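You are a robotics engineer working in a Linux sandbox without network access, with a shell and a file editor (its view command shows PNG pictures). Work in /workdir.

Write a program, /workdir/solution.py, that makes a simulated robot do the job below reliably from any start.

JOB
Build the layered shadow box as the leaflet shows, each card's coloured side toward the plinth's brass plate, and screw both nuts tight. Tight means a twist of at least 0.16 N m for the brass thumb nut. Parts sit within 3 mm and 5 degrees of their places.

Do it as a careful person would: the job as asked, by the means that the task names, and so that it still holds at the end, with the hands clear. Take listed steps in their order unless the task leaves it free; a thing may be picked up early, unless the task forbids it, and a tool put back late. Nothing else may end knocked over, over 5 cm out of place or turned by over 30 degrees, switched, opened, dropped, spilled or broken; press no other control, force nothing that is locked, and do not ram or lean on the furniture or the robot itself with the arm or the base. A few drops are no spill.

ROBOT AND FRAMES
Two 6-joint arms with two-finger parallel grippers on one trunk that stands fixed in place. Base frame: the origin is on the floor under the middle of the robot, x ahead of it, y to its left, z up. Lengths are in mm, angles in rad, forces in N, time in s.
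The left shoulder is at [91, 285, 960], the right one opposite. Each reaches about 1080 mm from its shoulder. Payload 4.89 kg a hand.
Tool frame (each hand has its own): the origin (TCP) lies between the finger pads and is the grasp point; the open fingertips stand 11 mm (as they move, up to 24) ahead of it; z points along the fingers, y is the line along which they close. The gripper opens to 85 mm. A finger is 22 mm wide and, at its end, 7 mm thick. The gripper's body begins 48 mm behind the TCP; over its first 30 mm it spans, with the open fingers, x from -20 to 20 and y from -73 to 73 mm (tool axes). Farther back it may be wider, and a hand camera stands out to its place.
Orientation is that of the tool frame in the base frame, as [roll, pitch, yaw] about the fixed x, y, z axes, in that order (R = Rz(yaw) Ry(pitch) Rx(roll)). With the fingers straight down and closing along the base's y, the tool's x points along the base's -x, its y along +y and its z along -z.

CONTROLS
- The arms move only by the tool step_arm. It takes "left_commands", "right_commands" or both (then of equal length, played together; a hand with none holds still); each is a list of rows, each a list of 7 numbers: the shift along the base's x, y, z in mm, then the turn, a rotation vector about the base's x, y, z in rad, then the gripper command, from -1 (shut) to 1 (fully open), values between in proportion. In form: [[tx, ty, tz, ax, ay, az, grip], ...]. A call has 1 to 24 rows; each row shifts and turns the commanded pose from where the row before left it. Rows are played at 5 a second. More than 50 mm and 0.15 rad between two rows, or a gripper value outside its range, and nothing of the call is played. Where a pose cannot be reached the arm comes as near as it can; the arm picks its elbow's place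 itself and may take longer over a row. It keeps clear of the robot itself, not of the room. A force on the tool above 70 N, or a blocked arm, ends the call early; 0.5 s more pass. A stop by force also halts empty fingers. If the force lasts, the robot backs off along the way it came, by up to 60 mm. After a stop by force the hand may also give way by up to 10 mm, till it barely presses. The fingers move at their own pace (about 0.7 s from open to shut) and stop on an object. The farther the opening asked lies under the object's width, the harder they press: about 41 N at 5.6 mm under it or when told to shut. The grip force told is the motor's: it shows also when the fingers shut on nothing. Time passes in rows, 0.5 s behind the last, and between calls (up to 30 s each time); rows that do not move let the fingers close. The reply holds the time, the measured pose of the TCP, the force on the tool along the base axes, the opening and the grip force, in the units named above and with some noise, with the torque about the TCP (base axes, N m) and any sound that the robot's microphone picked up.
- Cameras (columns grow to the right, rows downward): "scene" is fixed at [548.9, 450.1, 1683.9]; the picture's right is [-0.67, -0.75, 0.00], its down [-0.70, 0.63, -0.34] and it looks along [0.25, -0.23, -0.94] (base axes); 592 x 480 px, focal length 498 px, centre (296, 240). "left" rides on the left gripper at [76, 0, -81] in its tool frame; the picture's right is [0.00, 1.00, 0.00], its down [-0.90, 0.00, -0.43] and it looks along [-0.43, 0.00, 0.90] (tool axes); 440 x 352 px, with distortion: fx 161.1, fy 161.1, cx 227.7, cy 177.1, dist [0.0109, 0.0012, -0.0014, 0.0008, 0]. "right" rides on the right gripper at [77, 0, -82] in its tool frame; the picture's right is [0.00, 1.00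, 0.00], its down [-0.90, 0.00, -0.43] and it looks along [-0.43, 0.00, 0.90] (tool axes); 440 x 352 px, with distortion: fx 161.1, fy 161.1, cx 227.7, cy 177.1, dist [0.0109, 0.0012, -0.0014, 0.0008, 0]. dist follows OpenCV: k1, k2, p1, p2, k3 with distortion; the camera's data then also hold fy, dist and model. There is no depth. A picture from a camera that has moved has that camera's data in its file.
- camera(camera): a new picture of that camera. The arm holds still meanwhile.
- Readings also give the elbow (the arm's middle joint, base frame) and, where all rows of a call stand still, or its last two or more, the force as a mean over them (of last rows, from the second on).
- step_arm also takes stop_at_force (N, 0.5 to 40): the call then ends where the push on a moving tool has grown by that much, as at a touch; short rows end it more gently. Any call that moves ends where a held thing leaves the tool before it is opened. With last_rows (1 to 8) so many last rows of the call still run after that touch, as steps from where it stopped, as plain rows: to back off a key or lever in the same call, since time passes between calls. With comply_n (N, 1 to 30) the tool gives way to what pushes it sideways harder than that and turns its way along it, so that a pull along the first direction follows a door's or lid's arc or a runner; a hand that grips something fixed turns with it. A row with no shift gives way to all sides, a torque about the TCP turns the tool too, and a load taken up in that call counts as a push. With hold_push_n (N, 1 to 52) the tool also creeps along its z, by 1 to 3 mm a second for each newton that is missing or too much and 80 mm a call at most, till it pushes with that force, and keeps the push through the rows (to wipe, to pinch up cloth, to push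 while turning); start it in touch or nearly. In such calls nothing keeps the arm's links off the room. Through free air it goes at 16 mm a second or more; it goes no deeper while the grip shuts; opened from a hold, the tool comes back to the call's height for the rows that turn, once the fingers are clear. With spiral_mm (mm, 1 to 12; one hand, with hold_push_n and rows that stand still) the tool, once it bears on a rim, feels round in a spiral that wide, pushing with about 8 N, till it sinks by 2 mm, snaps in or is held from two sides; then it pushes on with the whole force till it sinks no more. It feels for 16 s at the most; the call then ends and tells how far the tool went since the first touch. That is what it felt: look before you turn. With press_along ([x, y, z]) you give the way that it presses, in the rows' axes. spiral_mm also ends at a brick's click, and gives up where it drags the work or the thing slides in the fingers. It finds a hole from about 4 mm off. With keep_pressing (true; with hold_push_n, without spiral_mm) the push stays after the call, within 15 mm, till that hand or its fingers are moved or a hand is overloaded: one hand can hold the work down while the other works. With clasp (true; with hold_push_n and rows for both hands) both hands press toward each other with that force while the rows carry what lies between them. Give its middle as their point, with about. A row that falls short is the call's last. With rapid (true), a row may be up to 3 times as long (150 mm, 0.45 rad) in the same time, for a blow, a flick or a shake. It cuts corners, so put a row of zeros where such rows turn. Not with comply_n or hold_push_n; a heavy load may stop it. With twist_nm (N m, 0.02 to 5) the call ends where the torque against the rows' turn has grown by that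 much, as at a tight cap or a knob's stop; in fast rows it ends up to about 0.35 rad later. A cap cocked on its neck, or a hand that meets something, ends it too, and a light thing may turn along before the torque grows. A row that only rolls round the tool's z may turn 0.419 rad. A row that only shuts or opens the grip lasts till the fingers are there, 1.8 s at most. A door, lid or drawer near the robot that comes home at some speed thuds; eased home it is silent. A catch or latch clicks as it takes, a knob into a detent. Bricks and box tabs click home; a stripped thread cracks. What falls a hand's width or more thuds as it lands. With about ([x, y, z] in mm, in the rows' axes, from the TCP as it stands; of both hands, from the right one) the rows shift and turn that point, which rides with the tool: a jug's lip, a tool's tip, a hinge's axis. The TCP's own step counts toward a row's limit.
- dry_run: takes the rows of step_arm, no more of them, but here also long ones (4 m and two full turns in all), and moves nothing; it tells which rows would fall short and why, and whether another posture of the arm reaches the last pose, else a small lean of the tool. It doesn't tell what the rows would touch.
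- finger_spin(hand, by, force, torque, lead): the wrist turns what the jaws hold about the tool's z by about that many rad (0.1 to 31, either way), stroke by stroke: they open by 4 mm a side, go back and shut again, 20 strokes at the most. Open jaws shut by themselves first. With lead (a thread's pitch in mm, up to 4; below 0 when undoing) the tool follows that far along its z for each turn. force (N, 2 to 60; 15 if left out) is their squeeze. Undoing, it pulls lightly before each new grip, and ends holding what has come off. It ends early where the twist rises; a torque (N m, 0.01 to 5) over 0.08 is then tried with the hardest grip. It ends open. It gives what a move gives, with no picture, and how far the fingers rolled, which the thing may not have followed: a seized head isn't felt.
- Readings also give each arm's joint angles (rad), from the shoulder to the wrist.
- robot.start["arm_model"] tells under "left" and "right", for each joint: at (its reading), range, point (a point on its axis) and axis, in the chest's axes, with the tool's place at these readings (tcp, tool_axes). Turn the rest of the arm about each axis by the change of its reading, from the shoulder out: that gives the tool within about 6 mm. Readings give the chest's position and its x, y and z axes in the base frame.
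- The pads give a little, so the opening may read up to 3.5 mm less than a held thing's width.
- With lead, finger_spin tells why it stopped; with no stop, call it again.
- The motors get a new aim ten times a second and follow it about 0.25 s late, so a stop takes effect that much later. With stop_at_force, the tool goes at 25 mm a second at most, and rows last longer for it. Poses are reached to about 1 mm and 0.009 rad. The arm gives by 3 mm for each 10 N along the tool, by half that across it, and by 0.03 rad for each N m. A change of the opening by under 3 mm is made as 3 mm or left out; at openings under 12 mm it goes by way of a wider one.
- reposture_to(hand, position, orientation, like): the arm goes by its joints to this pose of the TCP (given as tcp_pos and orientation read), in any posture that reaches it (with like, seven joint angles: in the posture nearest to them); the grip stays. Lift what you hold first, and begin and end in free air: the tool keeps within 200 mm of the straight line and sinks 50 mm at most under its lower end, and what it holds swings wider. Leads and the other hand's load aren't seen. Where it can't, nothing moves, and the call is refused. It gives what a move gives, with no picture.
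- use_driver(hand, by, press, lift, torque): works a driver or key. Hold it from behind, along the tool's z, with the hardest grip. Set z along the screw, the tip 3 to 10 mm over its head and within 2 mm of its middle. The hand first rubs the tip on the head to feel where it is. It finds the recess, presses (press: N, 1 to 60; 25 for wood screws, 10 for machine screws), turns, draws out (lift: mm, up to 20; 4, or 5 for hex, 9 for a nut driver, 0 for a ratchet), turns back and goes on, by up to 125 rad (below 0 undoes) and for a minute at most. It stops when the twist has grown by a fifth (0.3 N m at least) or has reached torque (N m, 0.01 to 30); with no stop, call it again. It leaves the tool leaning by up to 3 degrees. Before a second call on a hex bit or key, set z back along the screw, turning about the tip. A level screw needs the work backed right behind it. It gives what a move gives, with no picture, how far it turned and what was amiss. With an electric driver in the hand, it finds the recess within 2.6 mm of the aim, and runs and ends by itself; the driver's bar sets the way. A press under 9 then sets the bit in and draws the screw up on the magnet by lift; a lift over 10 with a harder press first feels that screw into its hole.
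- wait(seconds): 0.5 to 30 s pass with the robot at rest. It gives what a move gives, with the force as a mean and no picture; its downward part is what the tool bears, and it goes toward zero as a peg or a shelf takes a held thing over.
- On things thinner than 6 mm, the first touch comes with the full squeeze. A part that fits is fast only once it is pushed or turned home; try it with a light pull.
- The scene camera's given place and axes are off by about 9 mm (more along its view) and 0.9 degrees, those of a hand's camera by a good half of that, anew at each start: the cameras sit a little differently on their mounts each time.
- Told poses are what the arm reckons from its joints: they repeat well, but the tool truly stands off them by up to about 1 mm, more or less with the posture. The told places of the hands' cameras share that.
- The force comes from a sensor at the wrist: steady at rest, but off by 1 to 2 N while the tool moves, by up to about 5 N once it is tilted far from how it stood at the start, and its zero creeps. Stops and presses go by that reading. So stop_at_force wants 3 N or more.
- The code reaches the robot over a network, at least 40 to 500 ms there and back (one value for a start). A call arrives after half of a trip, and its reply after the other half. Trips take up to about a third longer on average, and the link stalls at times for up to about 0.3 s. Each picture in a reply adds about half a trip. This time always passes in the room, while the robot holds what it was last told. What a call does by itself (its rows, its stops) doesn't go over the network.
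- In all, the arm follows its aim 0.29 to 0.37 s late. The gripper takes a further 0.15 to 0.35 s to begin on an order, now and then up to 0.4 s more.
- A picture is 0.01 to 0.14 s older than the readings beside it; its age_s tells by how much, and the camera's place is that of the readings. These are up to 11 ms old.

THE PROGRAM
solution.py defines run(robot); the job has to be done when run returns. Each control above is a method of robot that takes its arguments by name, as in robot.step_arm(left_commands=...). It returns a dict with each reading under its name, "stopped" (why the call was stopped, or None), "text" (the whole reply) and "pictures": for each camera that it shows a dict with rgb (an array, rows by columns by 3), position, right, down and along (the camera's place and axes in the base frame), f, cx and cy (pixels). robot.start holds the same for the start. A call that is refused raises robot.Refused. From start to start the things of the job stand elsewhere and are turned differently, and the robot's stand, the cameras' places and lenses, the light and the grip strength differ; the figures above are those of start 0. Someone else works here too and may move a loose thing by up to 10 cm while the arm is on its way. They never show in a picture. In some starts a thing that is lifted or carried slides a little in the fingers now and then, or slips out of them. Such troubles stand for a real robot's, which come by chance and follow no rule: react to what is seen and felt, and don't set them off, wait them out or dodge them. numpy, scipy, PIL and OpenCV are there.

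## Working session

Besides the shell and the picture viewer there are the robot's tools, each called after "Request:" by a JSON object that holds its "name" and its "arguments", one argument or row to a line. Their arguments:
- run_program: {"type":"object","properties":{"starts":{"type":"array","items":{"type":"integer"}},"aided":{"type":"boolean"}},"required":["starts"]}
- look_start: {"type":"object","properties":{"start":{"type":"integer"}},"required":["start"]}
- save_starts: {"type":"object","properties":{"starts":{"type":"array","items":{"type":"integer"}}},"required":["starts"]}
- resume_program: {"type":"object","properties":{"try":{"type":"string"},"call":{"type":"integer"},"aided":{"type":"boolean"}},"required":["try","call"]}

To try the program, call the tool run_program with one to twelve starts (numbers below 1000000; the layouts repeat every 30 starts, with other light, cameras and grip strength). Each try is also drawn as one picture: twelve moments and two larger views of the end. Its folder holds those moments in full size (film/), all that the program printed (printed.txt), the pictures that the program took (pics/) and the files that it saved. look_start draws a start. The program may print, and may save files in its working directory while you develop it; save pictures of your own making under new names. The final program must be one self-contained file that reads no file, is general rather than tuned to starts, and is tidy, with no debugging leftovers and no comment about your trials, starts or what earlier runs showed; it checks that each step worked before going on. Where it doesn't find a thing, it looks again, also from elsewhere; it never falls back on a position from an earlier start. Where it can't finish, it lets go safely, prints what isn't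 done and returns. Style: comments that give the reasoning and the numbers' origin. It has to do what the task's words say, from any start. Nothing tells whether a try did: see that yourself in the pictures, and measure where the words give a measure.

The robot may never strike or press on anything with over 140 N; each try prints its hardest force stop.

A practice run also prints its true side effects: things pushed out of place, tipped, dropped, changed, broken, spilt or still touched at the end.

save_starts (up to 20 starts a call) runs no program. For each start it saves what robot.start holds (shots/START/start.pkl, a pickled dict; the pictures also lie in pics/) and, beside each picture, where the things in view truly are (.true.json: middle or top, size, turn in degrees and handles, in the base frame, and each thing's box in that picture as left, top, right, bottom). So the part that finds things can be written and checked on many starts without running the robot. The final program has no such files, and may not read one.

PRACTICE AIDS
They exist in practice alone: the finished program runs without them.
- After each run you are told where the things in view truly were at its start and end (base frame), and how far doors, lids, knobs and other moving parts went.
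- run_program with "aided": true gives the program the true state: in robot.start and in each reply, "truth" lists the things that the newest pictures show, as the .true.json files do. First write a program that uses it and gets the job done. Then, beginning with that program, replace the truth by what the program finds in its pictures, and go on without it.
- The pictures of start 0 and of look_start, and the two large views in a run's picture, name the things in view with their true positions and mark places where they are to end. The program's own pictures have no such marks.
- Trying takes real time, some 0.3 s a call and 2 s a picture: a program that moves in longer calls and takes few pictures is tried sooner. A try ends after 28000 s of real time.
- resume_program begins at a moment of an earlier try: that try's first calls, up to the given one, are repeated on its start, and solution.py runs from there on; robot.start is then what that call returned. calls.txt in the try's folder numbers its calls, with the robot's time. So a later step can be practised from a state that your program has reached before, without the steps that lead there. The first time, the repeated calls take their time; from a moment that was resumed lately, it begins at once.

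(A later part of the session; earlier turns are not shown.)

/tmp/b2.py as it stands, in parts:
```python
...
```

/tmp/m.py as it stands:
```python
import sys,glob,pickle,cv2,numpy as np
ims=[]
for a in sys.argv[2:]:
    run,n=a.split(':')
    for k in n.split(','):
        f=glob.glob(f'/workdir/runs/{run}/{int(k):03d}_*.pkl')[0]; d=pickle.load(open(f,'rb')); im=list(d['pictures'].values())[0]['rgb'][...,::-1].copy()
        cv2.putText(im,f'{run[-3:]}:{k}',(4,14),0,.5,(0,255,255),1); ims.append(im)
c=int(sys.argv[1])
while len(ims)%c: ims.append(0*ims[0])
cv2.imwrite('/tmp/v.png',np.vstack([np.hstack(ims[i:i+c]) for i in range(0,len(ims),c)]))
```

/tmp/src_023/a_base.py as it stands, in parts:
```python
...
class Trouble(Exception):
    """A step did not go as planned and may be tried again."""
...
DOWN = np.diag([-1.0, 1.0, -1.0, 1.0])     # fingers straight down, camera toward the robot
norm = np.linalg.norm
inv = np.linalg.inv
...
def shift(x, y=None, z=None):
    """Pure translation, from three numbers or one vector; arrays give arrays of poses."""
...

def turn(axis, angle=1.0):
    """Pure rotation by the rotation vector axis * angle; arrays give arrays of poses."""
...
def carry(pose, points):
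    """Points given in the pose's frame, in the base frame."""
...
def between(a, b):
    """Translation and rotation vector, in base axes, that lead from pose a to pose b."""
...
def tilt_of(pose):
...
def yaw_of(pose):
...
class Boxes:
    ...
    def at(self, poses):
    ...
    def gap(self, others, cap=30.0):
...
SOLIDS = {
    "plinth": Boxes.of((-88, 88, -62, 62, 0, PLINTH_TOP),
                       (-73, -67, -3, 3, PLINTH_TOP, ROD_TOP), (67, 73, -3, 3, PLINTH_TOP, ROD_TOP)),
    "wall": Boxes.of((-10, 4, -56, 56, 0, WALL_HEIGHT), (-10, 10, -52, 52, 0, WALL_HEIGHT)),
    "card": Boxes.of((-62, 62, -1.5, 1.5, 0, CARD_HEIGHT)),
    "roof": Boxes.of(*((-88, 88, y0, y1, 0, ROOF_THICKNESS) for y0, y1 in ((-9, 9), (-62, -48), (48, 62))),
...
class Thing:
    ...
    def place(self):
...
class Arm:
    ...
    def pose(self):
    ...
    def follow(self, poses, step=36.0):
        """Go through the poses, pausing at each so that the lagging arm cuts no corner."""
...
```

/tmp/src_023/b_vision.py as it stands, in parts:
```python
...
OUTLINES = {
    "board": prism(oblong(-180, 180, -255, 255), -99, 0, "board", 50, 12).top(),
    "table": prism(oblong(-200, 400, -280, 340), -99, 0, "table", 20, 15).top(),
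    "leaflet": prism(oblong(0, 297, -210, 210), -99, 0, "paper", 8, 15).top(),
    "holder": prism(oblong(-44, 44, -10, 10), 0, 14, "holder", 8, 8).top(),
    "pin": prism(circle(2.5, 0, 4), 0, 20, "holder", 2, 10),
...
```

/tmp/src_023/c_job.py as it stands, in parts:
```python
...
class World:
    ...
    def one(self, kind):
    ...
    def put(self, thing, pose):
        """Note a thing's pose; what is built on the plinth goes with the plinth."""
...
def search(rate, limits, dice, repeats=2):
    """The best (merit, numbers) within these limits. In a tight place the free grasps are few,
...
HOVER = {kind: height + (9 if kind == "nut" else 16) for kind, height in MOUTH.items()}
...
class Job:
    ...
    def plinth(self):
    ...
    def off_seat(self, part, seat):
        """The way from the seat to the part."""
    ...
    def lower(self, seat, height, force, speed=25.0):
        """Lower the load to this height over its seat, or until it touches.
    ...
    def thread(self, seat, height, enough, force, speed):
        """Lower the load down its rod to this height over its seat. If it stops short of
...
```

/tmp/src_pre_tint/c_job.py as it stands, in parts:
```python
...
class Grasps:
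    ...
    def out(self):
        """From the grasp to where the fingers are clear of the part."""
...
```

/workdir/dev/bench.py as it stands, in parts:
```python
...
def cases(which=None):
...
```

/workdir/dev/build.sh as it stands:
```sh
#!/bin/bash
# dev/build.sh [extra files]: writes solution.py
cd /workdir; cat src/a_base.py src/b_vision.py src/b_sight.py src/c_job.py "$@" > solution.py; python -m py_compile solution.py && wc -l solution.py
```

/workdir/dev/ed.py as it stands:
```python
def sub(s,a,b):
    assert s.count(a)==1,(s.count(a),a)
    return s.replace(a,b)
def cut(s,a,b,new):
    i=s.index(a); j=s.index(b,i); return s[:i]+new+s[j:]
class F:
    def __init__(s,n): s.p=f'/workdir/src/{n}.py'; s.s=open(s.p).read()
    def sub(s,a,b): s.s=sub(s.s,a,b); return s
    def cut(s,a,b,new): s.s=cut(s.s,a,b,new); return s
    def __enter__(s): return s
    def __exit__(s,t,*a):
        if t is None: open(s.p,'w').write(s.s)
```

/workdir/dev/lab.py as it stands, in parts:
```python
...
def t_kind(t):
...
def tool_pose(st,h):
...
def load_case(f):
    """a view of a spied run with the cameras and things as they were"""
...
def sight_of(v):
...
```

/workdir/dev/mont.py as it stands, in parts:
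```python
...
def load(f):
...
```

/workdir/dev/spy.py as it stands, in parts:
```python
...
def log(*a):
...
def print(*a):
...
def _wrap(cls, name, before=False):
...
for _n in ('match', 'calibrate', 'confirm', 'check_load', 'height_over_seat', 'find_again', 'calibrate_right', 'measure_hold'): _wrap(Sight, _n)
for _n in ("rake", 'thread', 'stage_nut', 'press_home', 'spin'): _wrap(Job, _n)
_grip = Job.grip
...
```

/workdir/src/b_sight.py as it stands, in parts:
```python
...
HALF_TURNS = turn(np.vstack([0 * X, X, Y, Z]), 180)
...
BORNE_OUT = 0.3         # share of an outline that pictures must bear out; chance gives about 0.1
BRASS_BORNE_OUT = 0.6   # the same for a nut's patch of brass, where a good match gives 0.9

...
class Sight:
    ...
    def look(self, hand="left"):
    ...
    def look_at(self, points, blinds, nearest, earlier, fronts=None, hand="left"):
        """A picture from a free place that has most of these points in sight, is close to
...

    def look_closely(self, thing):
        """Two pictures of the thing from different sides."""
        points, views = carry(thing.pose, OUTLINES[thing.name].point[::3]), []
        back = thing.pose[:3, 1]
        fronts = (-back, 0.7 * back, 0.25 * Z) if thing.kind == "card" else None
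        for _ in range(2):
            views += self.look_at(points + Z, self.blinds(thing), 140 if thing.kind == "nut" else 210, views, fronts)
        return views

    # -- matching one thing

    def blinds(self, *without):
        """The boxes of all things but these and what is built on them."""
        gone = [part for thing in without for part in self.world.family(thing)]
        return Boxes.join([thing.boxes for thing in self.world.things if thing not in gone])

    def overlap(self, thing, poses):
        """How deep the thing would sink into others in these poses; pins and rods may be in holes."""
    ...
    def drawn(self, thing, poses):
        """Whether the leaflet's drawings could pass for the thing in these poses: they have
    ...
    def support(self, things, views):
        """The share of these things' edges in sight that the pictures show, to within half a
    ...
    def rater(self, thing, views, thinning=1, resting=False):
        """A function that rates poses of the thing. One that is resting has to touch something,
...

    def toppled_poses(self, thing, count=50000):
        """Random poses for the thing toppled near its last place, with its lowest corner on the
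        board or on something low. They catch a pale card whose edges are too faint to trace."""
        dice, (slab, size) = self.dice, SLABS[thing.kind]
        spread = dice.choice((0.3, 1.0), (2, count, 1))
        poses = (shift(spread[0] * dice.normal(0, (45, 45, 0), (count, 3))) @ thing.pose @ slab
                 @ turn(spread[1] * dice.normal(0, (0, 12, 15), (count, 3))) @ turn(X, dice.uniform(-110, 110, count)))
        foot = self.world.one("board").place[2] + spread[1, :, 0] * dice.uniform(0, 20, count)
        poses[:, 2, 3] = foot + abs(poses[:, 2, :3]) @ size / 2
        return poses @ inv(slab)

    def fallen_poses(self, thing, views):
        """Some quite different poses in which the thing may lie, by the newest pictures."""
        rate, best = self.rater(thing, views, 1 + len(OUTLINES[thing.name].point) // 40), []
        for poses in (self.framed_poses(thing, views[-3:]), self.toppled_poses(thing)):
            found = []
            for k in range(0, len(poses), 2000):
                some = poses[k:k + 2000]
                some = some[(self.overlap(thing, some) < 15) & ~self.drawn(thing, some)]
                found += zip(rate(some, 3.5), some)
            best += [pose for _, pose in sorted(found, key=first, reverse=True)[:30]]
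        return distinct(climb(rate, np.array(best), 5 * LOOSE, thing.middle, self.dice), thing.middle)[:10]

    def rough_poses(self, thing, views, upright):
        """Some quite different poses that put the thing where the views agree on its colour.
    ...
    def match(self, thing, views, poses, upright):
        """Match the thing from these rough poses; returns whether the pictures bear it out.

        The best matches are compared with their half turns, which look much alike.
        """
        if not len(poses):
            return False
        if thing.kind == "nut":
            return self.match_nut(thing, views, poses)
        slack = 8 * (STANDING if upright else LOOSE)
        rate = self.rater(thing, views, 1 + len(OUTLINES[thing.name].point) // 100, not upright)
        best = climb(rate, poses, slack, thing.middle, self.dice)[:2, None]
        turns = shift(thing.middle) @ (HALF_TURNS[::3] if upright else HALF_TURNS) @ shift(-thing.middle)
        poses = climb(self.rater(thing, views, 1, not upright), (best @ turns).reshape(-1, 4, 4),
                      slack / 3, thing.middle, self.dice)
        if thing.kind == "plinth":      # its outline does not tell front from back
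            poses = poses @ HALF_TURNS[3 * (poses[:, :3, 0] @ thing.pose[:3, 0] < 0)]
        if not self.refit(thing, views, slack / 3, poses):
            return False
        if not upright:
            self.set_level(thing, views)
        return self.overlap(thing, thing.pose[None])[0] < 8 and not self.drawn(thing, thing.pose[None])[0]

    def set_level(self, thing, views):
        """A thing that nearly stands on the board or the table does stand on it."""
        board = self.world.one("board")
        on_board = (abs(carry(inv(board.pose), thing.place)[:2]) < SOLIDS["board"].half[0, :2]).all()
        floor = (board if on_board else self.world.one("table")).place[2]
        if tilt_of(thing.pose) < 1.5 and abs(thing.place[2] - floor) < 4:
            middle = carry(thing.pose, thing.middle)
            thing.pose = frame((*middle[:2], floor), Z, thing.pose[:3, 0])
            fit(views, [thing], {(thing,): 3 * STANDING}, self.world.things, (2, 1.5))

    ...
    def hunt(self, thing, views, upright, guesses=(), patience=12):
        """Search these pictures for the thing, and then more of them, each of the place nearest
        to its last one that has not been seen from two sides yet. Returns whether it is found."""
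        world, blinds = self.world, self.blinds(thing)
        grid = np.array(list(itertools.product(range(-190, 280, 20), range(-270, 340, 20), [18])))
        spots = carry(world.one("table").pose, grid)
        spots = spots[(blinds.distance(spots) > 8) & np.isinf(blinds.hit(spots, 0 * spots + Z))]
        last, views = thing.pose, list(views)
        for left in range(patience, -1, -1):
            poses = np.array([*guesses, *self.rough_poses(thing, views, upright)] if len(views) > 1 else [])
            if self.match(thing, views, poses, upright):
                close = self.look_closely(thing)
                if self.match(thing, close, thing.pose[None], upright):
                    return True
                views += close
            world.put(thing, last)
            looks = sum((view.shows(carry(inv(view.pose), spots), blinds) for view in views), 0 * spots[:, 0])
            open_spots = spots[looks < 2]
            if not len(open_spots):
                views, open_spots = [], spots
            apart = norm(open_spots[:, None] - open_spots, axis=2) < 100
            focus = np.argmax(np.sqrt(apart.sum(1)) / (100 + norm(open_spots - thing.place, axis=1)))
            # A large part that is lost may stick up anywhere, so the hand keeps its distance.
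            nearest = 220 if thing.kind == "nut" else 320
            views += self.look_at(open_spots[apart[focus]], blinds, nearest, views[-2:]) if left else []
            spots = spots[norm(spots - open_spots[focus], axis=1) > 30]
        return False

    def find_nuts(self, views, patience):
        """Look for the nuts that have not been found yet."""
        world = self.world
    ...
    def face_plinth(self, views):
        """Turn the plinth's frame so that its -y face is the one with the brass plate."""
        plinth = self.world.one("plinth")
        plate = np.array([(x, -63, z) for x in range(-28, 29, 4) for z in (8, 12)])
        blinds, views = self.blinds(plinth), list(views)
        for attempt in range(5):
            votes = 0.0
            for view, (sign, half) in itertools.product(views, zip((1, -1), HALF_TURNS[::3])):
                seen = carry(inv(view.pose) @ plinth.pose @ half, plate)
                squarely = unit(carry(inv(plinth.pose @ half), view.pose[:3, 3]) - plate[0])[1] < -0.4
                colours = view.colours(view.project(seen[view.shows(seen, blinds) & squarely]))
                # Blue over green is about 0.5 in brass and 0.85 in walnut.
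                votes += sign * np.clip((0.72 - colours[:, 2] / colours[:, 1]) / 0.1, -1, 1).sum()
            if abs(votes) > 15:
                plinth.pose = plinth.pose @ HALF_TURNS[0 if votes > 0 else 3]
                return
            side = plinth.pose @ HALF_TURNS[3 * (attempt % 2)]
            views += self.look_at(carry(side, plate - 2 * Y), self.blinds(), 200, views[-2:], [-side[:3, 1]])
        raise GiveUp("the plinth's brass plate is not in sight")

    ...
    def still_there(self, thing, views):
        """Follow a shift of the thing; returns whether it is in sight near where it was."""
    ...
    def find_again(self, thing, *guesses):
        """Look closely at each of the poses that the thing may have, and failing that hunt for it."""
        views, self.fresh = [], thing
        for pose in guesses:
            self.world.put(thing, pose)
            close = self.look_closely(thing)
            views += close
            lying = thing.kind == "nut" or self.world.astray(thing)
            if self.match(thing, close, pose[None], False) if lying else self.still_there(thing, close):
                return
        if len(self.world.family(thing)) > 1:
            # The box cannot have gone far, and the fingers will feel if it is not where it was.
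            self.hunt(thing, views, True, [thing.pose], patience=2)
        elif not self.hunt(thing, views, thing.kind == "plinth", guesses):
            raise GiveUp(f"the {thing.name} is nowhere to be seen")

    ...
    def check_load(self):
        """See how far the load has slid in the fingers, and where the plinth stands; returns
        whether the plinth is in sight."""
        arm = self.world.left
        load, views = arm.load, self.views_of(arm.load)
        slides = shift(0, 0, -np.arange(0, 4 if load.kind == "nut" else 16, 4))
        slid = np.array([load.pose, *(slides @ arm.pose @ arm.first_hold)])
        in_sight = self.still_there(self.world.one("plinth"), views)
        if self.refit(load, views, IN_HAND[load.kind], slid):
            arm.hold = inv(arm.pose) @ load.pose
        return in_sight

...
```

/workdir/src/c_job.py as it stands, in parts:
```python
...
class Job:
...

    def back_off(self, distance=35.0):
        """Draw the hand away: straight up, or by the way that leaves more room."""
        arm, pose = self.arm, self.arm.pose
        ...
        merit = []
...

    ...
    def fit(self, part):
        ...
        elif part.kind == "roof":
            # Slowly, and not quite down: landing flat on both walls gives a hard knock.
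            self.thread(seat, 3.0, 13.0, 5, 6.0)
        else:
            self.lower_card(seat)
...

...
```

```bash
cd /workdir; cat > /tmp/r1.py <<'E'
exec(open('/workdir/dev/lab.py').read())
import re
for run in sorted(glob.glob('/workdir/runs/023_start*')):
    L=open(run+'/log.txt').read().split('\n')
    idx=[i for i,l in enumerate(L) if re.search(r'check_load \w+ roof',l)]
    if not idx: continue
    i=idx[-1]; n=int(re.search(r'#(\d+)',L[i]).group(1))
    d=pickle.load(open(glob.glob(f'{run}/{n:03d}_*.pkl')[0],'rb')); e=pickle.load(open(glob.glob(f'{run}/{n+1:03d}_*.pkl')[0],'rb'))
    T={t_kind(t)[0]:t for t in d['truth'] if t_kind(t)[0] in('roof','plinth')}
    tp=tool_pose(d['state'],'left'); pl=[t for t in e['things'] if t[0]=='plinth'][0][2]
    st=[l for l in L[i+1:i+2] if 'stopped' in l]
    print(run[-3:],'tcp',tp[:3,3],'tilt',tilt_of(tp@DOWN).round(0),'roof',T['roof']['centre'],T['roof']['yaw'],'plinth',T['plinth']['centre'],T['plinth']['yaw'],'est',re.search(r'\[.*?\] yaw \S+',L[i]).group(0),st[0].split('tcp')[-1] if st else '')
print(d['truth'][0])
E
python /tmp/r1.py; grep -n "step_arm" runs/023_start257/calls.txt | sed -n '1,3p' | cut -c1-300; awk '$0 ~ /t=5(1|2)[0-9]/' runs/023_start257/calls.txt | head -20 | cut -c1-260; tail -30 runs/023_start257/calls.txt | head -3 | cut -c1-200
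```

```text
241 tcp [854.5 257.6 944.7] tilt 0.0 roof [855.0, 256.0, 918.0] 91.0 plinth [855.0, 255.0, 820.0] -90.0 est [854.6 256.6 918.7] yaw -89.4  [855.9 256.9 919.7]
243 tcp [856.5 255.6 956.2] tilt 0.0 roof [856.0, 256.0, 924.0] 90.0 plinth [855.0, 255.0, 820.0] -90.0 est [856.9 256.1 924.7] yaw -90.3 
244 tcp [856.5 254.6 944.2] tilt 0.0 roof [856.0, 253.0, 924.0] 90.0 plinth [855.0, 255.0, 820.0] -90.0 est [856.3 253.7 924.4] yaw -90.0  [856.8 255.5 927.2]
253 tcp [837.6 319.3 945.2] tilt 0.0 roof [838.0, 320.0, 925.0] 86.0 plinth [838.0, 320.0, 820.0] 86.0 est [837.4 319.  925. ] yaw 85.9  [839.9 319.5 929.4]
255 tcp [855.9 255.8 944.4] tilt 0.0 roof [856.0, 255.0, 924.0] 90.0 plinth [855.0, 255.0, 820.0] -90.0 est [855.7 254.9 925. ] yaw -90.2 
257 tcp [853.2 260.2 945. ] tilt 0.0 roof [854.0, 260.0, 924.0] -90.0 plinth [853.0, 259.0, 820.0] -90.0 est [853.3 260.  924.9] yaw -90.2  [854.8 260.1 929.5]
258 tcp [864.5 253.1 945.2] tilt 0.0 roof [865.0, 253.0, 924.0] -92.0 plinth [865.0, 254.0, 820.0] -92.0 est [864.6 252.6 924.8] yaw -92.4 
261 tcp [853.5 255.1 944.6] tilt 0.0 roof [854.0, 255.0, 925.0] 90.0 plinth [854.0, 256.0, 820.0] -91.0 est [854.  254.4 924.9] yaw -90.5 
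{'name': 'weighted plinth', 'centre': [854.0, 256.0, 820.0], 'size': [176.0, 124.0, 141.0], 'yaw': -91.0, 'tilt': 0, 'foot_top_z': [749.0, 890.0]}
1:1 2.2 s step_arm
2:2 4.9 s step_arm
4:4 9.4 s step_arm
271 555.4 s step_arm
272 555.6 s camera
273 556.0 s camera
```

```bash
cd /workdir; cat > /tmp/r2.py <<'E'
exec(open('/workdir/dev/lab.py').read())
import re
for run in sorted(glob.glob('/workdir/runs/023_start*')+glob.glob('/workdir/runs/018_start*')):
    L=open(run+'/log.txt').read().split('\n')
    idx=[i for i,l in enumerate(L) if re.search(r'check_load \w+ roof',l)]
    if not idx: continue
    i=idx[-1]; n=int(re.search(r'#(\d+)',L[i]).group(1))
    V=[load_case(glob.glob(f'{run}/{k:03d}_*.pkl')[0]) for k in (n-1,n)]; S=sight_of(V[1]); w=S.world; d=V[1].d
    V[0].camera=S.cameras['right']; V[1].camera=S.cameras['left']
    w.left.load=w.things[d['load']]; w.left.hold=w.left.first_hold=d['hold']; S.views_of=lambda p:V
    p0=w.one('plinth').place.copy(); r0=w.left.load.place.copy(); S.check_load()
    T={t_kind(t)[0]:t for t in d['truth'] if t_kind(t)[0] in('roof','plinth')}
    st=[l for l in L[i+1:i+2] if 'stopped' in l]
    print(run[-7:],'plinth before',(p0-T['plinth']['centre'])[:2],'after',(w.one('plinth').place-T['plinth']['centre'])[:2],f"yaw {yaw_of(w.one('plinth').pose)-T['plinth']['yaw']:.1f}",'roof before',(r0-T['roof']['centre'])[:2],'after',(w.left.load.place-T['roof']['centre'])[:2],'dyaw',((yaw_of(w.left.load.pose)-T['roof']['yaw']+90)%180-90).round(1),st[0].split('tcp')[-1] if st else '')
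E
python /tmp/r2.py
```

```text
tart181 plinth before [-0.81  1.74] after [0.09 2.09] yaw -0.5 roof before [0.56 0.2 ] after [-0.13  1.12] dyaw -0.1  [856.  256.4 928.4]
tart182 plinth before [-0.22  0.14] after [0.69 0.76] yaw -0.1 roof before [-0.34 -0.8 ] after [-0.33 -0.43] dyaw 0.3  [856.6 254.6 928.6]
tart184 plinth before [-0.41 -0.06] after [0.56 0.44] yaw -0.1 roof before [-1.02 -0.48] after [-1.02 -0.3 ] dyaw 0.1  [856.2 255.8 929.6]
tart187 plinth before [-0.45 -0.26] after [0.51 0.23] yaw -0.4 roof before [-0.26 -0.98] after [-0.33 -0.62] dyaw -0.3  [856.6 254.9 929.4]
tart188 plinth before [-0.19 -0.42] after [ 0.97 -0.03] yaw 0.3 roof before [-0.26  0.4 ] after [-0.71 -0.4 ] dyaw 0.4 
tart189 plinth before [0.56 1.56] after [0.63 1.23] yaw 0.1 roof before [1.14 0.58] after [1.   0.72] dyaw -0.4  [880.4 306.5 929.8]
tart193 plinth before [2.15 0.88] after [2.34 0.78] yaw -0.1 roof before [-0.74 -0.2 ] after [-0.88  0.02] dyaw 0.1  [841.6 321.5 929.6]
tart197 plinth before [-0.32  0.23] after [1.58 0.72] yaw 0.3 roof before [ 0.34 -0.52] after [-0.23 -1.1 ] dyaw -0.4  [855.5 260.5 929.5]
tart198 plinth before [ 1.5  -0.21] after [3.41 0.57] yaw -0.6 roof before [0.43 0.2 ] after [ 1.   -0.39] dyaw -0.3  [869.3 255.1 929.7]
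tart199 plinth before [0.15 0.16] after [1.65 0.7 ] yaw -0.1 roof before [ 0.42 -0.2 ] after [0.84 0.18] dyaw -0.1  [857.2 355.5 929.3]
tart241 plinth before [0.3  1.31] after [1.04 1.35] yaw -0.0 roof before [-0.34  1.5 ] after [-0.37  0.27] dyaw -0.4  [855.9 256.9 919.7]
tart243 plinth before [1.87 1.05] after [1.66 1.03] yaw -0.1 roof before [ 1.15 -0.25] after [0.82 0.21] dyaw -0.3 
tart244 plinth before [ 0.77 -0.17] after [1.52 0.03] yaw -0.1 roof before [0.54 1.4 ] after [0.32 0.72] dyaw 0.0  [856.8 255.5 927.2]
tart253 plinth before [ 0.07 -0.74] after [ 1.64 -0.49] yaw 0.2 roof before [-0.34 -1.07] after [-0.58 -1.17] dyaw -0.1  [839.9 319.5 929.4]
tart255 plinth before [0.61 0.18] after [ 1.29 -0.29] yaw -0.4 roof before [-0.24  0.  ] after [-0.33 -0.24] dyaw -0.2 
tart257 plinth before [0.14 0.93] after [1.61 1.22] yaw 0.4 roof before [-0.56  0.12] after [-0.58 -0.1 ] dyaw -0.2  [854.8 260.1 929.5]
tart258 plinth before [-0.49 -1.08] after [ 0.79 -1.02] yaw -0.1 roof before [-0.42 -0.46] after [-0.34 -0.42] dyaw -0.4 
tart261 plinth before [ 0.46 -0.96] after [ 1.25 -0.83] yaw 0.2 roof before [ 0.36 -0.42] after [-0.   -0.81] dyaw -0.5 
```

```bash
cd /workdir; grep -h "find_again  plinth" runs/01[68]*/log.txt runs/02[123]*/log.txt | sed 's/.*plinth//' | cut -c1-110 | head -30; grep -n "leeway\|def fit" -A0 src/b_vision.py; sed -n 350,394p src/b_vision.py; sed -n 112,135p src/b_vision.py
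```

```text
 [876.3 305.1 819.5] yaw -88.1 tilt 0.0 | err [ 0.3  0.1 -0.5] yaw -88.0 tilt 0 sup 0.46  (6s)
 [855.9 254.7 819.5] yaw -90.1 tilt 0.0 | err [ 0.9 -0.3 -0.5] yaw -90.0 tilt 0 sup 0.38  (8s)
 [902.1 306.8 819.5] yaw -88.3 tilt 0.0 | err [ 1.1  0.8 -0.5] yaw -88.0 tilt 0 sup 0.57  (8s)
 [878.2 306.3 819.5] yaw -87.7 tilt 0.0 | err [ 0.2  1.3 -0.5] yaw -88.0 tilt 0 sup 0.63  (7s)
 [867.9 253.4 819.5] yaw -92.2 tilt 0.0 | err [ 0.9 -0.6 -0.5] yaw -92.0 tilt 0 sup 0.59  (7s)
 [878.7 306.1 819.5] yaw -87.7 tilt 0.0 | err [-0.3  1.1 -0.5] yaw -88.0 tilt 0 sup 0.58  (7s)
 [876.5 306.6 819.5] yaw -88.6 tilt 0.0 | err [-1.5  1.6 -0.5] yaw -88.0 tilt 0 sup 0.44  (5s)
 [864.2 252.5 819.5] yaw -92.1 tilt 0.0 | err [-0.8 -1.5 -0.5] yaw -92.0 tilt 0 sup 0.52  (6s)
350:def fit(views, things, loose, scenery, reaches=(3, 2, 1.5, 1.5)):
def fit(views, things, loose, scenery, reaches=(3, 2, 1.5, 1.5)):
    """Move cameras and things until the things' edges lie on the pictures' edges.

    loose maps each tuple of cameras or things that may move as one to its slack: how far it is
    likely to be off along and about the first one's axes. scenery is all that may be in the
    way. Each round of weighted least squares looks for edges within its reach, in pixels.
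    """
    slack = np.concatenate([np.array(amounts, float) for amounts in loose.values()])
    begun = {member: member.pose for group in loose for member in group}
    state = np.zeros(len(slack))
    for reach in reaches:
        parts = []
        for view, thing in itertools.product(views, things):
            blinds = Boxes.join([other.boxes for other in scenery if other is not thing])
            edges = view.edges(OUTLINES[thing.name], thing.pose[None], blinds)
            seen, pull = edges.seen, edges.pull
            rows = np.zeros((len(seen), len(loose), 6))
            for k, group in enumerate(loose):
                if view.camera in group:
                    rows[:, k] = -lever(seen, pull)
                elif thing in group:
                    back = inv(group[0].pose) @ view.pose
                    rows[:, k] = lever(carry(back, seen), pull @ back[:3, :3].T)
            if len(seen):
                parts.append((rows.reshape(len(seen), -1) * slack, *view.offsets(edges, reach)))
        if not parts:
            return
        matrix, offsets, clearness = map(np.concatenate, zip(*parts))
        step = np.zeros(len(state))
        for _ in range(6):
            miss = (offsets - matrix @ step) / (0.25 * reach)
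            weight = clearness / (1 + miss ** 2)
            normal = matrix.T @ (weight[:, None] * matrix) + np.eye(len(state))
            step = np.linalg.solve(normal, matrix.T @ (weight * offsets) - state)
        state += step
        for member, pose in begun.items():
            member.pose = pose
        for group, twist in zip(loose, (state * slack).reshape(-1, 6)):
            move = begun[group[0]] @ nudge(twist) @ inv(begun[group[0]])
            for member in group:
                member.pose = move @ member.pose


# ------------------------------------------------------------------------------- brass

    upright = turn(X, 90)[:3, :3].round()
    return Outline(*(array @ upright.T for array in card.arrays[:4]), card.paint)


OUTLINES = {
    "board": prism(oblong(-180, 180, -255, 255), -99, 0, "board", 50, 12).top(),
    "table": prism(oblong(-200, 400, -280, 340), -99, 0, "table", 20, 15).top(),
    "leaflet": prism(oblong(0, 297, -210, 210), -99, 0, "paper", 8, 15).top(),
    "holder": prism(oblong(-44, 44, -10, 10), 0, 14, "holder", 8, 8).top(),
    "pin": prism(circle(2.5, 0, 4), 0, 20, "holder", 2, 10),
    "plinth": (prism(oblong(-88, 88, -62, 62), 0, PLINTH_TOP, "walnut", 50)
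               + prism(circle(2.5, -ROD_X, 4), PLINTH_TOP, ROD_TOP, "steel", 2, 20)
               + prism(circle(2.5, ROD_X, 4), PLINTH_TOP, ROD_TOP, "steel", 2, 20)),
    "wall": wall_outline(),
    "roof": (prism(oblong(-88, 88, -62, 62), 0, ROOF_THICKNESS, "walnut", 14)
             + prism(oblong(-50, 50, 9, 48), 0, ROOF_THICKNESS, "walnut", 14, hole=True)
             + prism(oblong(-50, 50, -48, -9), 0, ROOF_THICKNESS, "walnut", 14, hole=True)),
    "nut": prism(circle(12), NUT_COLLAR, NUT_HEIGHT, "brass", 9),
    **{name: card_outline(name) for name in LAYERS},
}


# ------------------------------------------------------------------------------- pictures
```

```bash
cd /workdir; cat > /tmp/e1.py <<'E'
exec(open('/workdir/dev/ed.py').read())
with F('c_job') as f:
    f.sub('''    def back_off(self, distance=35.0):''','''    def thread_roof(self, seat):
        """Lower the roof down both rods. Pressed on a rod's tip it would swing round in the pads,
        so it only taps, in rings whose spacing is about the holes' play of 1.25 mm."""
        arm, roof = self.arm, self.arm.load
        taps = [(0, 0)] + [(1.35 * ring, 60 * k / ring) for ring in (1, 2) for k in range(6 * ring)]
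        for yaw, (radius, heading) in [*zip([0] * 19, taps), *itertools.product((0.8, -0.8), taps[:7])]:
            aim = seat @ turn(Z, heading) @ shift(radius * X) @ turn(Z, yaw - heading)
            # Not quite down: landing flat on both walls gives a hard knock.
            height = min(self.off_seat(roof, seat)[2] + 9, HOVER["roof"])
            arm.follow([shift(height * Z) @ self.plinth.pose @ aim @ inv(arm.hold)], step=5.0)
            self.lower(aim, 3.0, 3, 4.0)
            if self.off_seat(roof, seat)[2] < 13:
                self.world.put(self.plinth, self.plinth.pose @ aim @ inv(seat))
                return
        raise Trouble("the roof does not go onto its rods")

    def back_off(self, distance=35.0):''')
    f.sub('''            # Slowly, and not quite down: landing flat on both walls gives a hard knock.
            self.thread(seat, 3.0, 13.0, 5, 6.0)
''','''            self.thread_roof(seat)
''')
with F('b_sight') as f:
    f.sub('''        in_sight = self.still_there(self.world.one("plinth"), views)
''','''        plinth = self.world.one("plinth")
        before, in_sight = plinth.pose, self.still_there(plinth, views)
        if load.kind == "roof" and max(map(norm, between(before, plinth.pose))) < 4:
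            self.world.put(plinth, before)      # in the roof's shade it looks 1 to 2 mm farther off
''')
    f.sub('''        if thing.kind == "plinth":      # its outline does not tell front from back
            poses = poses @ HALF_TURNS[3 * (poses[:, :3, 0] @ thing.pose[:3, 0] < 0)]
        if not self.refit''','''        if thing.kind == "plinth":      # its outline does not tell front from back
            poses = poses @ HALF_TURNS[3 * (poses[:, :3, 0] @ thing.pose[:3, 0] < 0)]
        if thing.kind == "roof":        # nor the roof's top from its underside
            poses = poses @ turns[1 * (poses[:, 2, 2] < 0)]
        self.world.put(thing, poses[0])
        if not self.refit''')
    f.sub('''        """Match the thing from these rough poses; returns whether the pictures bear it out.
''','''        """Put the thing at its best match from these rough poses; returns whether the pictures
        bear it out.
''')
    f.sub('''        foot = self.world.one("board").place[2] + spread[1, :, 0] * dice.uniform(0, 20, count)
''','''        heights = spread[1, :, 0] * dice.uniform(0, 20, count) * dice.choice((1, 1, 1, 6), count)
        foot = self.world.one("board").place[2] + heights
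''')
    f.sub('''        """Random poses for the thing toppled near its last place, with its lowest corner on the
        board or on something low. They catch a pale card whose edges are too faint to trace."""''',
    '''        """Random poses for the thing toppled near its last place, with its lowest corner on the
        board or on the box. They catch a pale card whose edges are too faint to trace."""''')
    f.sub("count=50000","count=120000")
    f.sub('''        rate, best = self.rater(thing, views, 1 + len(OUTLINES[thing.name].point) // 40), []
''','''        rate, best = self.rater(thing, views, 1 + len(OUTLINES[thing.name].point) // 40), [thing.pose]
''')
    f.cut('''        last, views = thing.pose, list(views)
''','''            world.put(thing, last)
''','''        last, views, visited = thing.pose, list(views), [thing.pose]
        for left in range(patience, -1, -1):
            poses = np.array([*guesses, *self.rough_poses(thing, views, upright)] if len(views) > 1 else [])
            # A fallen part may show too little from afar, so each new best match gets a close look.
            if self.match(thing, views, poses, upright) or (not upright and thing.kind != "nut" and min(
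                    norm(carry(pose - thing.pose, thing.middle)) for pose in visited) > 20):
                visited.append(thing.pose)
                close = self.look_closely(thing)
                if self.match_closely(thing, close, upright):
                    return True
                views += close
''')
    f.sub('''    def set_level(self, thing, views):''','''    def match_closely(self, thing, views, upright):
        """Match the thing near its supposed pose. A fallen part can be taken for itself shifted
        along an edge or swung about one, so it is sought anew."""
        others = self.fallen_poses(thing, views) if views and not upright and thing.kind != "nut" else []
        return self.match(thing, views, np.array([thing.pose, *others]), upright)

    def set_level(self, thing, views):''')
    f.sub('''            if self.match(thing, close, pose[None], False) if lying else self.still_there(thing, close):
                return
''','''            if self.match_closely(thing, close, False) if lying else self.still_there(thing, close):
                return
            self.world.put(thing, pose)
''')
E
python /tmp/e1.py; (python /tmp/b2.py "range(0,12)" > /tmp/o1.txt 2>&1 &  python /tmp/b2.py "range(12,24)" > /tmp/o2.txt 2>&1; wait); cat /tmp/o1.txt /tmp/o2.txt
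```

```text
0 rt0 green  cand [] 0/72 True err 118.0 tilt 103/90.0 sup 0.36 ev 0.65 3s
1 t10 pink c cand [0 1] 152/32 True err 1.0 tilt 33/34.0 sup 0.64 ev 0.88 4s
2 t12 yellow cand [0 1] 99/51 True err 1.0 tilt 42/42.0 sup 0.67 ev 0.84 4s
3 t14 yellow cand [0 1] 81/51 True err 1.0 tilt 9/9.0 sup 0.76 ev 0.78 6s
4 t14 pink c cand [0 1] 97/113 True err 3.0 tilt 97/100.0 sup 0.64 ev 0.92 5s
5 t19 wall cand [0 1] 85/69 True err 1.0 tilt 103/77.0 sup 0.69 ev 0.91 7s
6 rt2 yellow cand [0 1] 115/33 True err 2.0 tilt 28/29.0 sup 0.66 ev 0.83 4s
7 rt2 pink c cand [] 0/78 False err 5.0 tilt 29/30.0 sup 0.56 ev 0.88 3s
8 t20 pink c cand [0 1] 158/87 True err 3.0 tilt 43/46.0 sup 0.58 ev 0.89 6s
9 rt5 yellow cand [0 6] 68/57 True err 0.0 tilt 0/0.0 sup 0.68 ev 0.74 5s
10 rt5 pink c cand [0 1] 112/119 True err 2.0 tilt 3/4.0 sup 0.63 ev 0.78 6s
11 rt8 yellow cand [0] 67/65 True err 2.0 tilt 92/90.0 sup 0.71 ev 0.81 3s
12 210 pink c cand [] 0/62 True err 102.0 tilt 155/40 sup 0.34 ev 0.71 3s
13 219 green  cand [0 4] 108/37 True err 1.0 tilt 44/44 sup 0.62 ev 0.81 4s
14 223 wall cand [0 1] 119/0 True err 1.0 tilt 0/0 sup 0.69 ev 0.76 6s
15 223 yellow cand [0 1] 93/28 True err 1.0 tilt 91/90 sup 0.80 ev 0.84 4s
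16 223 blue c cand [0 1] 140/24 True err 1.0 tilt 92/90 sup 0.63 ev 0.80 5s
17 223 clear  cand [4 5] 44/49 True err 62.0 tilt 35/90 sup 0.38 ev 0.57 3s
18 232 yellow cand [1 2] 69/65 True err 1.0 tilt 90/90 sup 0.74 ev 0.76 4s
19 246 purple cand [] 0/48 True err 88.0 tilt 87/5 sup 0.31 ev 0.50 6s
20 249 blue c cand [0 2] 144/77 True err 1.0 tilt 39/41 sup 0.50 ev 0.80 4s
21 249 blue c cand [0] 70/43 False err 11.0 tilt 130/43 sup 0.21 ev 0.63 5s
22 249 blue c cand [] 0/43 False err 11.0 tilt 39/31 sup 0.13 ev 0.52 5s
23 257 roof cand [] 0/141 True err 1.0 tilt 8/8 sup 0.60 ev 0.67 8s
```

```bash
cd /workdir; cat > /tmp/b3.py <<'E'
exec(open('/workdir/dev/bench.py').read())
for lab,S,p,V,close,T in cases(eval(sys.argv[1])):
    m=np.array((0,0,HH[p.kind]/2)); S.match(p,V,np.array([p.pose,*S.fallen_poses(p,V)]),False); s0=S.support([p],V); e0=norm(carry(p.pose,m)-T['centre']).round(0)
    ok=S.match_closely(p,close[:2],False)
    ov=[(t.name,round(-SOLIDS[p.kind].at(p.pose[None]).gap(t.boxes,0.)[0])) for t in S.world.things if t is not p and SOLIDS[p.kind].at(p.pose[None]).gap(t.boxes,0.)[0]<-3]
    print(lab,f'wide err {e0} sup {s0:.2f} | close',ok,'err',norm(carry(p.pose,m)-T['centre']).round(0),f'tilt {tilt_of(p.pose):.0f}/{T["tilt"]} sup {S.support([p],close[:2]):.2f}',ov,flush=True)
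E
(python /tmp/b3.py "range(0,6)" > /tmp/o1.txt 2>&1 &  python /tmp/b3.py "range(6,12)" > /tmp/o2.txt 2>&1; wait); cat /tmp/o1.txt /tmp/o2.txt; python /tmp/m.py 3 022_start210:23,24 022_start223:76,77 023_start249:46,47
```

```text
0 rt0 green  wide err 118.0 sup 0.36 | close True err 1.0 tilt 91/90.0 sup 0.49 []
1 t10 pink c wide err 1.0 sup 0.64 | close True err 2.0 tilt 33/34.0 sup 0.53 [('wall', 5)]
2 t12 yellow wide err 1.0 sup 0.67 | close True err 1.0 tilt 42/42.0 sup 0.70 [('wall', 4), ('wall', 6)]
3 t14 yellow wide err 1.0 sup 0.76 | close True err 0.0 tilt 9/9.0 sup 0.73 []
4 t14 pink c wide err 3.0 sup 0.64 | close True err 1.0 tilt 98/100.0 sup 0.60 [('pin', 9)]
5 t19 wall wide err 1.0 sup 0.69 | close True err 1.0 tilt 77/77.0 sup 0.68 []
6 rt2 yellow wide err 2.0 sup 0.66 | close True err 1.0 tilt 29/29.0 sup 0.69 [('wall', 4)]
7 rt2 pink c wide err 5.0 sup 0.56 | close False err 2.0 tilt 30/30.0 sup 0.66 [('yellow card', 38)]
8 t20 pink c wide err 3.0 sup 0.58 | close True err 3.0 tilt 46/46.0 sup 0.60 [('clear pane', 6)]
9 rt5 yellow wide err 0.0 sup 0.68 | close True err 1.0 tilt 0/0.0 sup 0.56 []
10 rt5 pink c wide err 2.0 sup 0.63 | close True err 1.0 tilt 4/4.0 sup 0.58 []
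11 rt8 yellow wide err 2.0 sup 0.71 | close True err 1.0 tilt 90/90.0 sup 0.75 []
```

View /tmp/v.png

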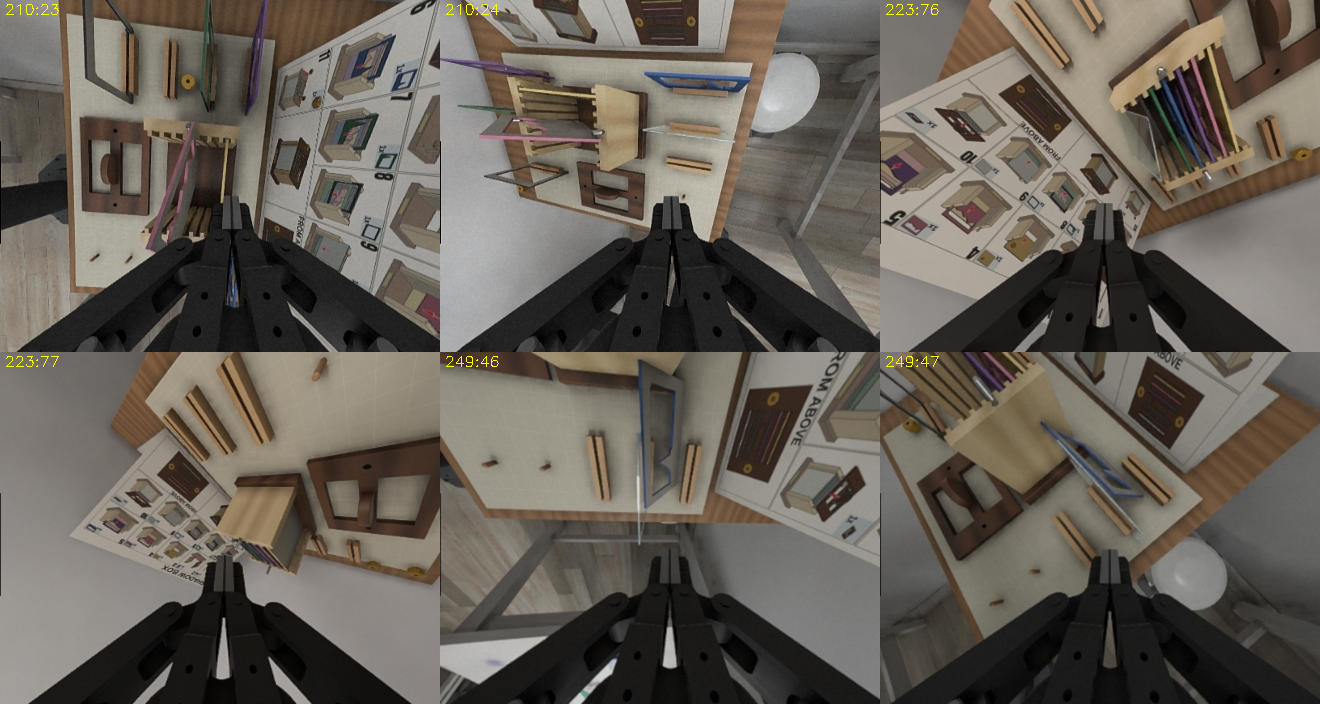

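```bash
cat /tmp/m.py
```

```text
import sys,glob,pickle,cv2,numpy as np
ims=[]
for a in sys.argv[2:]:
    run,n=a.split(':')
    for k in n.split(','):
        f=glob.glob(f'/workdir/runs/{run}/{int(k):03d}_*.pkl')[0]; d=pickle.load(open(f,'rb')); im=list(d['pictures'].values())[0]['rgb'][...,::-1].copy()
        cv2.putText(im,f'{run[-3:]}:{k}',(4,14),0,.5,(0,255,255),1); ims.append(im)
c=int(sys.argv[1])
while len(ims)%c: ims.append(0*ims[0])
cv2.imwrite('/tmp/v.png',np.vstack([np.hstack(ims[i:i+c]) for i in range(0,len(ims),c)]))
```

```bash
cd /workdir; cat > /tmp/e2.py <<'E'
exec(open('/workdir/dev/ed.py').read())
with F('b_sight') as f:
    f.sub('''BRASS_BORNE_OUT = 0.6 ''','''BEYOND_DOUBT = 0.43     # a fallen part gives 0.5 or more, and a half-right match for it up to 0.4
BRASS_BORNE_OUT = 0.6 ''')
    f.cut('''    def look_closely(self, thing):''','''    # -- matching one thing''','''    def look_closely(self, thing, earlier=()):
        """Two pictures of the thing from new sides."""
        points, views = carry(thing.pose, OUTLINES[thing.name].point[::3]), []
        back, nearest = thing.pose[:3, 1], 140 if thing.kind == "nut" else 210
        fronts = (-back, 0.7 * back, 0.25 * Z) if thing.kind == "card" else None
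        for _ in range(2):
            views += self.look_at(points + Z, self.blinds(thing), nearest, [*earlier, *views], fronts)
        return views

''')
    f.sub('''        return self.overlap(thing, thing.pose[None])[0] < 8 and not self.drawn(thing, thing.pose[None])[0]
''','''        # A part that has fallen may have pushed aside what it seems to sink into.
        room = self.overlap(thing, thing.pose[None])[0] < 8 or not upright and self.support([thing], views) > 0.5
        return room and not self.drawn(thing, thing.pose[None])[0]
''')
    f.cut('''    def match_closely(self''','''    def set_level(''','''    def match_closely(self, thing, views, upright):
        """Match the thing near its supposed pose; returns how sure that is, or zero. A fallen part
        can be taken for itself shifted along an edge or swung about one, so it is sought anew."""
        if upright or thing.kind == "nut" or not views:
            return float(self.match(thing, views, thing.pose[None], upright))
        poses = np.array([thing.pose, *self.fallen_poses(thing, views)])
        return self.support([thing], views) if self.match(thing, views, poses, False) else 0.0

''')
    f.cut('''        last, views, visited = thing.pose''','''            world.put(thing, last)
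''','''        last, views, close, matches = thing.pose, list(views), [], [(0.0, thing.pose)]
        for left in range(patience, -1, -1):
            poses = np.array([*guesses, *self.rough_poses(thing, views, upright)] if len(views) > 1 else [])
            # A fallen part may show too little from afar, so each new best match gets a close look.
            if self.match(thing, views, poses, upright) or (not upright and thing.kind != "nut" and min(
                    norm(carry(pose - thing.pose, thing.middle)) for _, pose in matches) > 20):
                close = self.look_closely(thing, close)
                matches.append((self.match_closely(thing, close, upright), thing.pose))
                if matches[-1][0] > BEYOND_DOUBT or sum(sure > 0 for sure, _ in matches) == 3:
                    break
                views += close
''')
    f.sub('''            spots = spots[norm(spots - open_spots[focus], axis=1) > 30]
        return False
''','''            spots = spots[norm(spots - open_spots[focus], axis=1) > 30]
        sure, pose = max(matches, key=first)
        world.put(thing, pose)
        return sure > 0
''')
    f.sub('''            if self.match_closely(thing, close, False) if lying else self.still_there(thing, close):
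''','''            if self.match_closely(thing, close, False) > BEYOND_DOUBT if lying else self.still_there(thing, close):
''')
E
python /tmp/e2.py; dev/build.sh; time python dev/smoke.py runs/018_start184 4 2>&1 | tail -4; cat dev/stub_sight.py | head -70 | cut -c1-170; grep -h "confirm .* clear\|check_load .* clear" runs/023*/log.txt | sed 's/.*sup//' | tr '\n' ' '
```

```text
2500 solution.py
Still running in the background as job /tmp/bash_jobs.1000/2aa8e29b415e (pid 11915).
```

```bash
cd /workdir; cat dev/smoke.py; ps aux | grep smoke | head -3
```

```text
"""runs solution.py against the kinematic mock, handing out saved pictures in order (only shows crashes)"""
import sys,os,glob,pickle,tempfile
sys.path.insert(0,'/workdir/dev'); from mock import Mock
files=sorted(glob.glob(sys.argv[1]+'/*.pkl')); files=[os.path.abspath(f) for f in files]; os.chdir(tempfile.mkdtemp())
m=Mock(0,{})
def camera(camera):
    d=pickle.load(open(files.pop(0) if len(files)>1 else files[0],'rb')); d['pictures']={camera:list(d['pictures'].values())[0]}; return d
m.camera=camera
g={}; exec(open('/workdir/solution.py').read(),g); g['run'](m); os.system('cut -c1-220 log.txt | tail -%s'%(sys.argv[2] if len(sys.argv)>2 else 12))
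agent    11945  0.0  0.0   4320  2700 ?        S    13:14   0:00 grep smoke
```

```bash
cd /workdir; kill -- -$(cat /tmp/bash_jobs.1000/2aa8e29b415e/pid); cat > /tmp/e3.py <<'E'
exec(open('/workdir/dev/ed.py').read())
with F('b_sight') as f:
    f.sub('''self.rater(thing, views, 1 + len(OUTLINES[thing.name].point) // 40), [thing.pose]''','''self.rater(thing, views[-4:], 1 + len(OUTLINES[thing.name].point) // 40), [thing.pose]''')
E
python /tmp/e3.py; dev/build.sh dev/spy.py; (time timeout 560 python dev/smoke.py runs/018_start184 14) 2>&1 | tail -20 | cut -c1-200 & sed -n 1,200p dev/stub_sight.py | grep -n "def " ; grep -h "confirm .* clear\|check_load .* clear" runs/023*/log.txt | sed 's/.*sup//' | tr '\n' ' '; wait
```

```text
2595 solution.py
4:def print(*a):
8:def take(self,reply):
24:def t_kind(t):
31:def t_pose(t):
42:def aim(eye,target,up,above=15):
47:    def __init__(s,world):
50:    def shot(s,tag,cam='left'):
56:    def match(s,th,truth=None):
62:    def watch(s):
71:    def note(s,tag):
79:    def survey(s):
89:    def add(s,T):
93:    def confirm(s,part):
96:    def check_load(s):
107:    def check_seated(s,part):
109:    def find_again(s,part):
118:    def find_nuts(s):
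120:    def watch_pose(s):
 0.50  (0s)  0.48  (3s)  0.44  (0s)  0.45  (2s)  0.51  (0s)  0.58  (3s)  0.52  (0s)  0.53  (2s)  0.43  (1s)  0.53  (2s)  0.57  (1s)  0.42  (2s)  0.49  (1s)  0.53  (3s)  0.54  (0s)  0.54  (3s) 
real	9m20.010s
user	10m35.620s
sys	0m2.142s
```

```bash
cd /workdir; ps aux | grep -c "[s]moke.py"; d=$(ls -td /tmp/tmp*/ | head -1); echo $d; ls $d | wc -l; wc -l $d/log.txt; cut -c1-170 $d/log.txt | tail -22
```

```text
0
/tmp/tmp6842y3m5/
81
82 /tmp/tmp6842y3m5//log.txt
t=222 GRIP left wall top=False w=20 tip 0 at [ 0.  39.5 16. ] z [ -0.   -0.2 -10. ] left [0. 0. 0.] opening 0.0 F [0. 0. 0.]
PRINT Trying again, because the fingers closed to 0.0 mm on the wall.
t=229 #60 match False wall [872.4 384.8 814. ] yaw -53.8 tilt 1.5 | err [17.4 62.8 -5. ] yaw -90.0 tilt 0 sup 0.34  (2s)
t=229 #60 match True wall [873.8 373.1 811.6] yaw 115.3 tilt 91.5 | err [18.8 51.1 -7.4] yaw -90.0 tilt 0 sup 0.36  (2s)
t=236 #62 match True wall [872.5 369.  901.6] yaw -83.7 tilt 72.5 | err [18.5 46.  82.6] yaw -89.0 tilt 0 sup 0.52  (2s)
t=236 #62 find_again  wall [872.5 369.  901.6] yaw -83.7 tilt 72.5 | err [18.5 46.  82.6] yaw -89.0 tilt 0 sup 0.50  (18s)
t=247 GRIP left wall top=False w=20 tip 0 at [ -0.  -36.   26.9] z [ 3.  -0.1 -9.5] left [-0. -0.  0.] opening 0.0 F [0. 0. 0.]
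PRINT Trying again, because the fingers closed to 0.0 mm on the wall.
t=254 #64 match True wall [826.8 399.8 831.9] yaw 172.2 tilt 84.8 | err [-27.2  76.8  12.9] yaw -89.0 tilt 0 sup 0.46  (2s)
t=254 #64 find_again  wall [826.8 399.8 831.9] yaw 172.2 tilt 84.8 | err [-27.2  76.8  12.9] yaw -89.0 tilt 0 sup 0.46  (5s)
t=264 GRIP left wall top=False w=20 tip 0 at [ -0.  -26.8  90.2] z [ 3.7  5.8 -7.2] left [ 0.  0. -0.] opening 0.0 F [0. 0. 0.]
PRINT Trying again, because the fingers closed to 0.0 mm on the wall.
t=272 #66 match False wall [835.7 109.7 841.1] yaw -88.4 tilt 89.8 | err [-20.3 -79.3  22.1] yaw 91.0 tilt 0 sup 0.37  (2s)
t=272 #66 match False wall [837.3 111.1 847.4] yaw -11.5 tilt 79.7 | err [-18.7 -77.9  28.4] yaw 91.0 tilt 0 sup 0.29  (2s)
t=276 #68 match False wall [830.2 104.3 814.2] yaw -22.9 tilt 52.9 | err [-25.8 -84.7  -4.8] yaw 91.0 tilt 0 sup 0.28  (2s)
t=284 #69 match False wall [835.8 110.9 847.6] yaw -90.2 tilt 90.0 | err [-20.2 -78.1  28.6] yaw 91.0 tilt 0 sup 0.36  (3s)
t=289 #71 match False wall [829.3 116.6 818.7] yaw -27.8 tilt 54.7 | err [-26.7 -72.4  -0.3] yaw 91.0 tilt 0 sup 0.27  (2s)
t=292 #72 match False wall [835.8 115.6 839.4] yaw 96.1 tilt 90.4 | err [-20.2 -73.4  20.4] yaw 91.0 tilt 0 sup 0.40  (5s)
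t=297 #74 match False wall [822.  107.  804.2] yaw -2.1 tilt 36.4 | err [-34.  -82.  -14.8] yaw 91.0 tilt 0 sup 0.26  (2s)
t=300 #75 match False wall [835.8 113.  836.8] yaw 101.7 tilt 90.5 | err [-20.2 -76.   17.8] yaw 91.0 tilt 0 sup 0.41  (6s)
t=303 #76 match False wall [835.8 115.1 839.7] yaw 97.4 tilt 90.3 | err [-20.2 -73.9  20.7] yaw 91.0 tilt 0 sup 0.39  (7s)
t=307 #78 match False wall [835.7 107.1 828.5] yaw 95.0 tilt 89.7 | err [-20.3 -81.9   9.5] yaw 91.0 tilt 0 sup 0.38  (2s)
```

```bash
cd /workdir; python - <<'E'
exec(open('/workdir/dev/ed.py').read())
with F('b_sight') as f:
    f.sub("not upright and self.support([thing], views) > 0.5","not upright and self.support([thing], views) > 0.6")
E
cat >> dev/spy.py <<'E'
_wrap(Job, 'thread_roof')
E
python - <<'E'
s=open('/workdir/dev/spy.py').read()
s=s.replace("_wrap(Job, 'thread_roof')\n","").replace("""("rake", 'thread',""","""("rake", 'thread', 'thread_roof',""")
open('/workdir/dev/spy.py','w').write(s)
E
cat dev/mockall.sh; sed -n 1,12p dev/mock.py | cut -c1-160; dev/build.sh dev/spy.py; rm -rf /tmp/src_024; cp -r src /tmp/src_024
```

```text
#!/bin/bash
export OMP_NUM_THREADS=1 OPENBLAS_NUM_THREADS=1; cd /tmp
python /workdir/dev/mock.py $(seq 0 14) > /tmp/o0 2>&1 & python /workdir/dev/mock.py $(seq 15 29) > /tmp/o1 2>&1; wait; cat /tmp/o0 /tmp/o1 | grep -v "| OK | sim" | sed "s/|   !![^|]*//g"; cat /tmp/o0 /tmp/o1 | grep -c "| OK | sim"
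"""kinematic mock robot, for testing the planning offline"""
import sys,pickle,json,glob,time,numpy as np
from scipy.spatial.transform import Rotation as Rot
def truth_of(s):
    T={}
    for f in glob.glob(f'/workdir/shots/{s}/pics/*.true.json'):
        for t in json.load(open(f))['things']: T[(t['name'],tuple(t['centre']))]=t
    return list(T.values())
class Mock:
    class Refused(Exception): pass
    def __init__(s,n,g):
        s.start=pickle.load(open(f'/workdir/shots/{n}/start.pkl','rb')); s.start['truth']=truth_of(n); s.st={k:v for k,v in s.start.items() if k!='pictures'}; s
2595 solution.py
```

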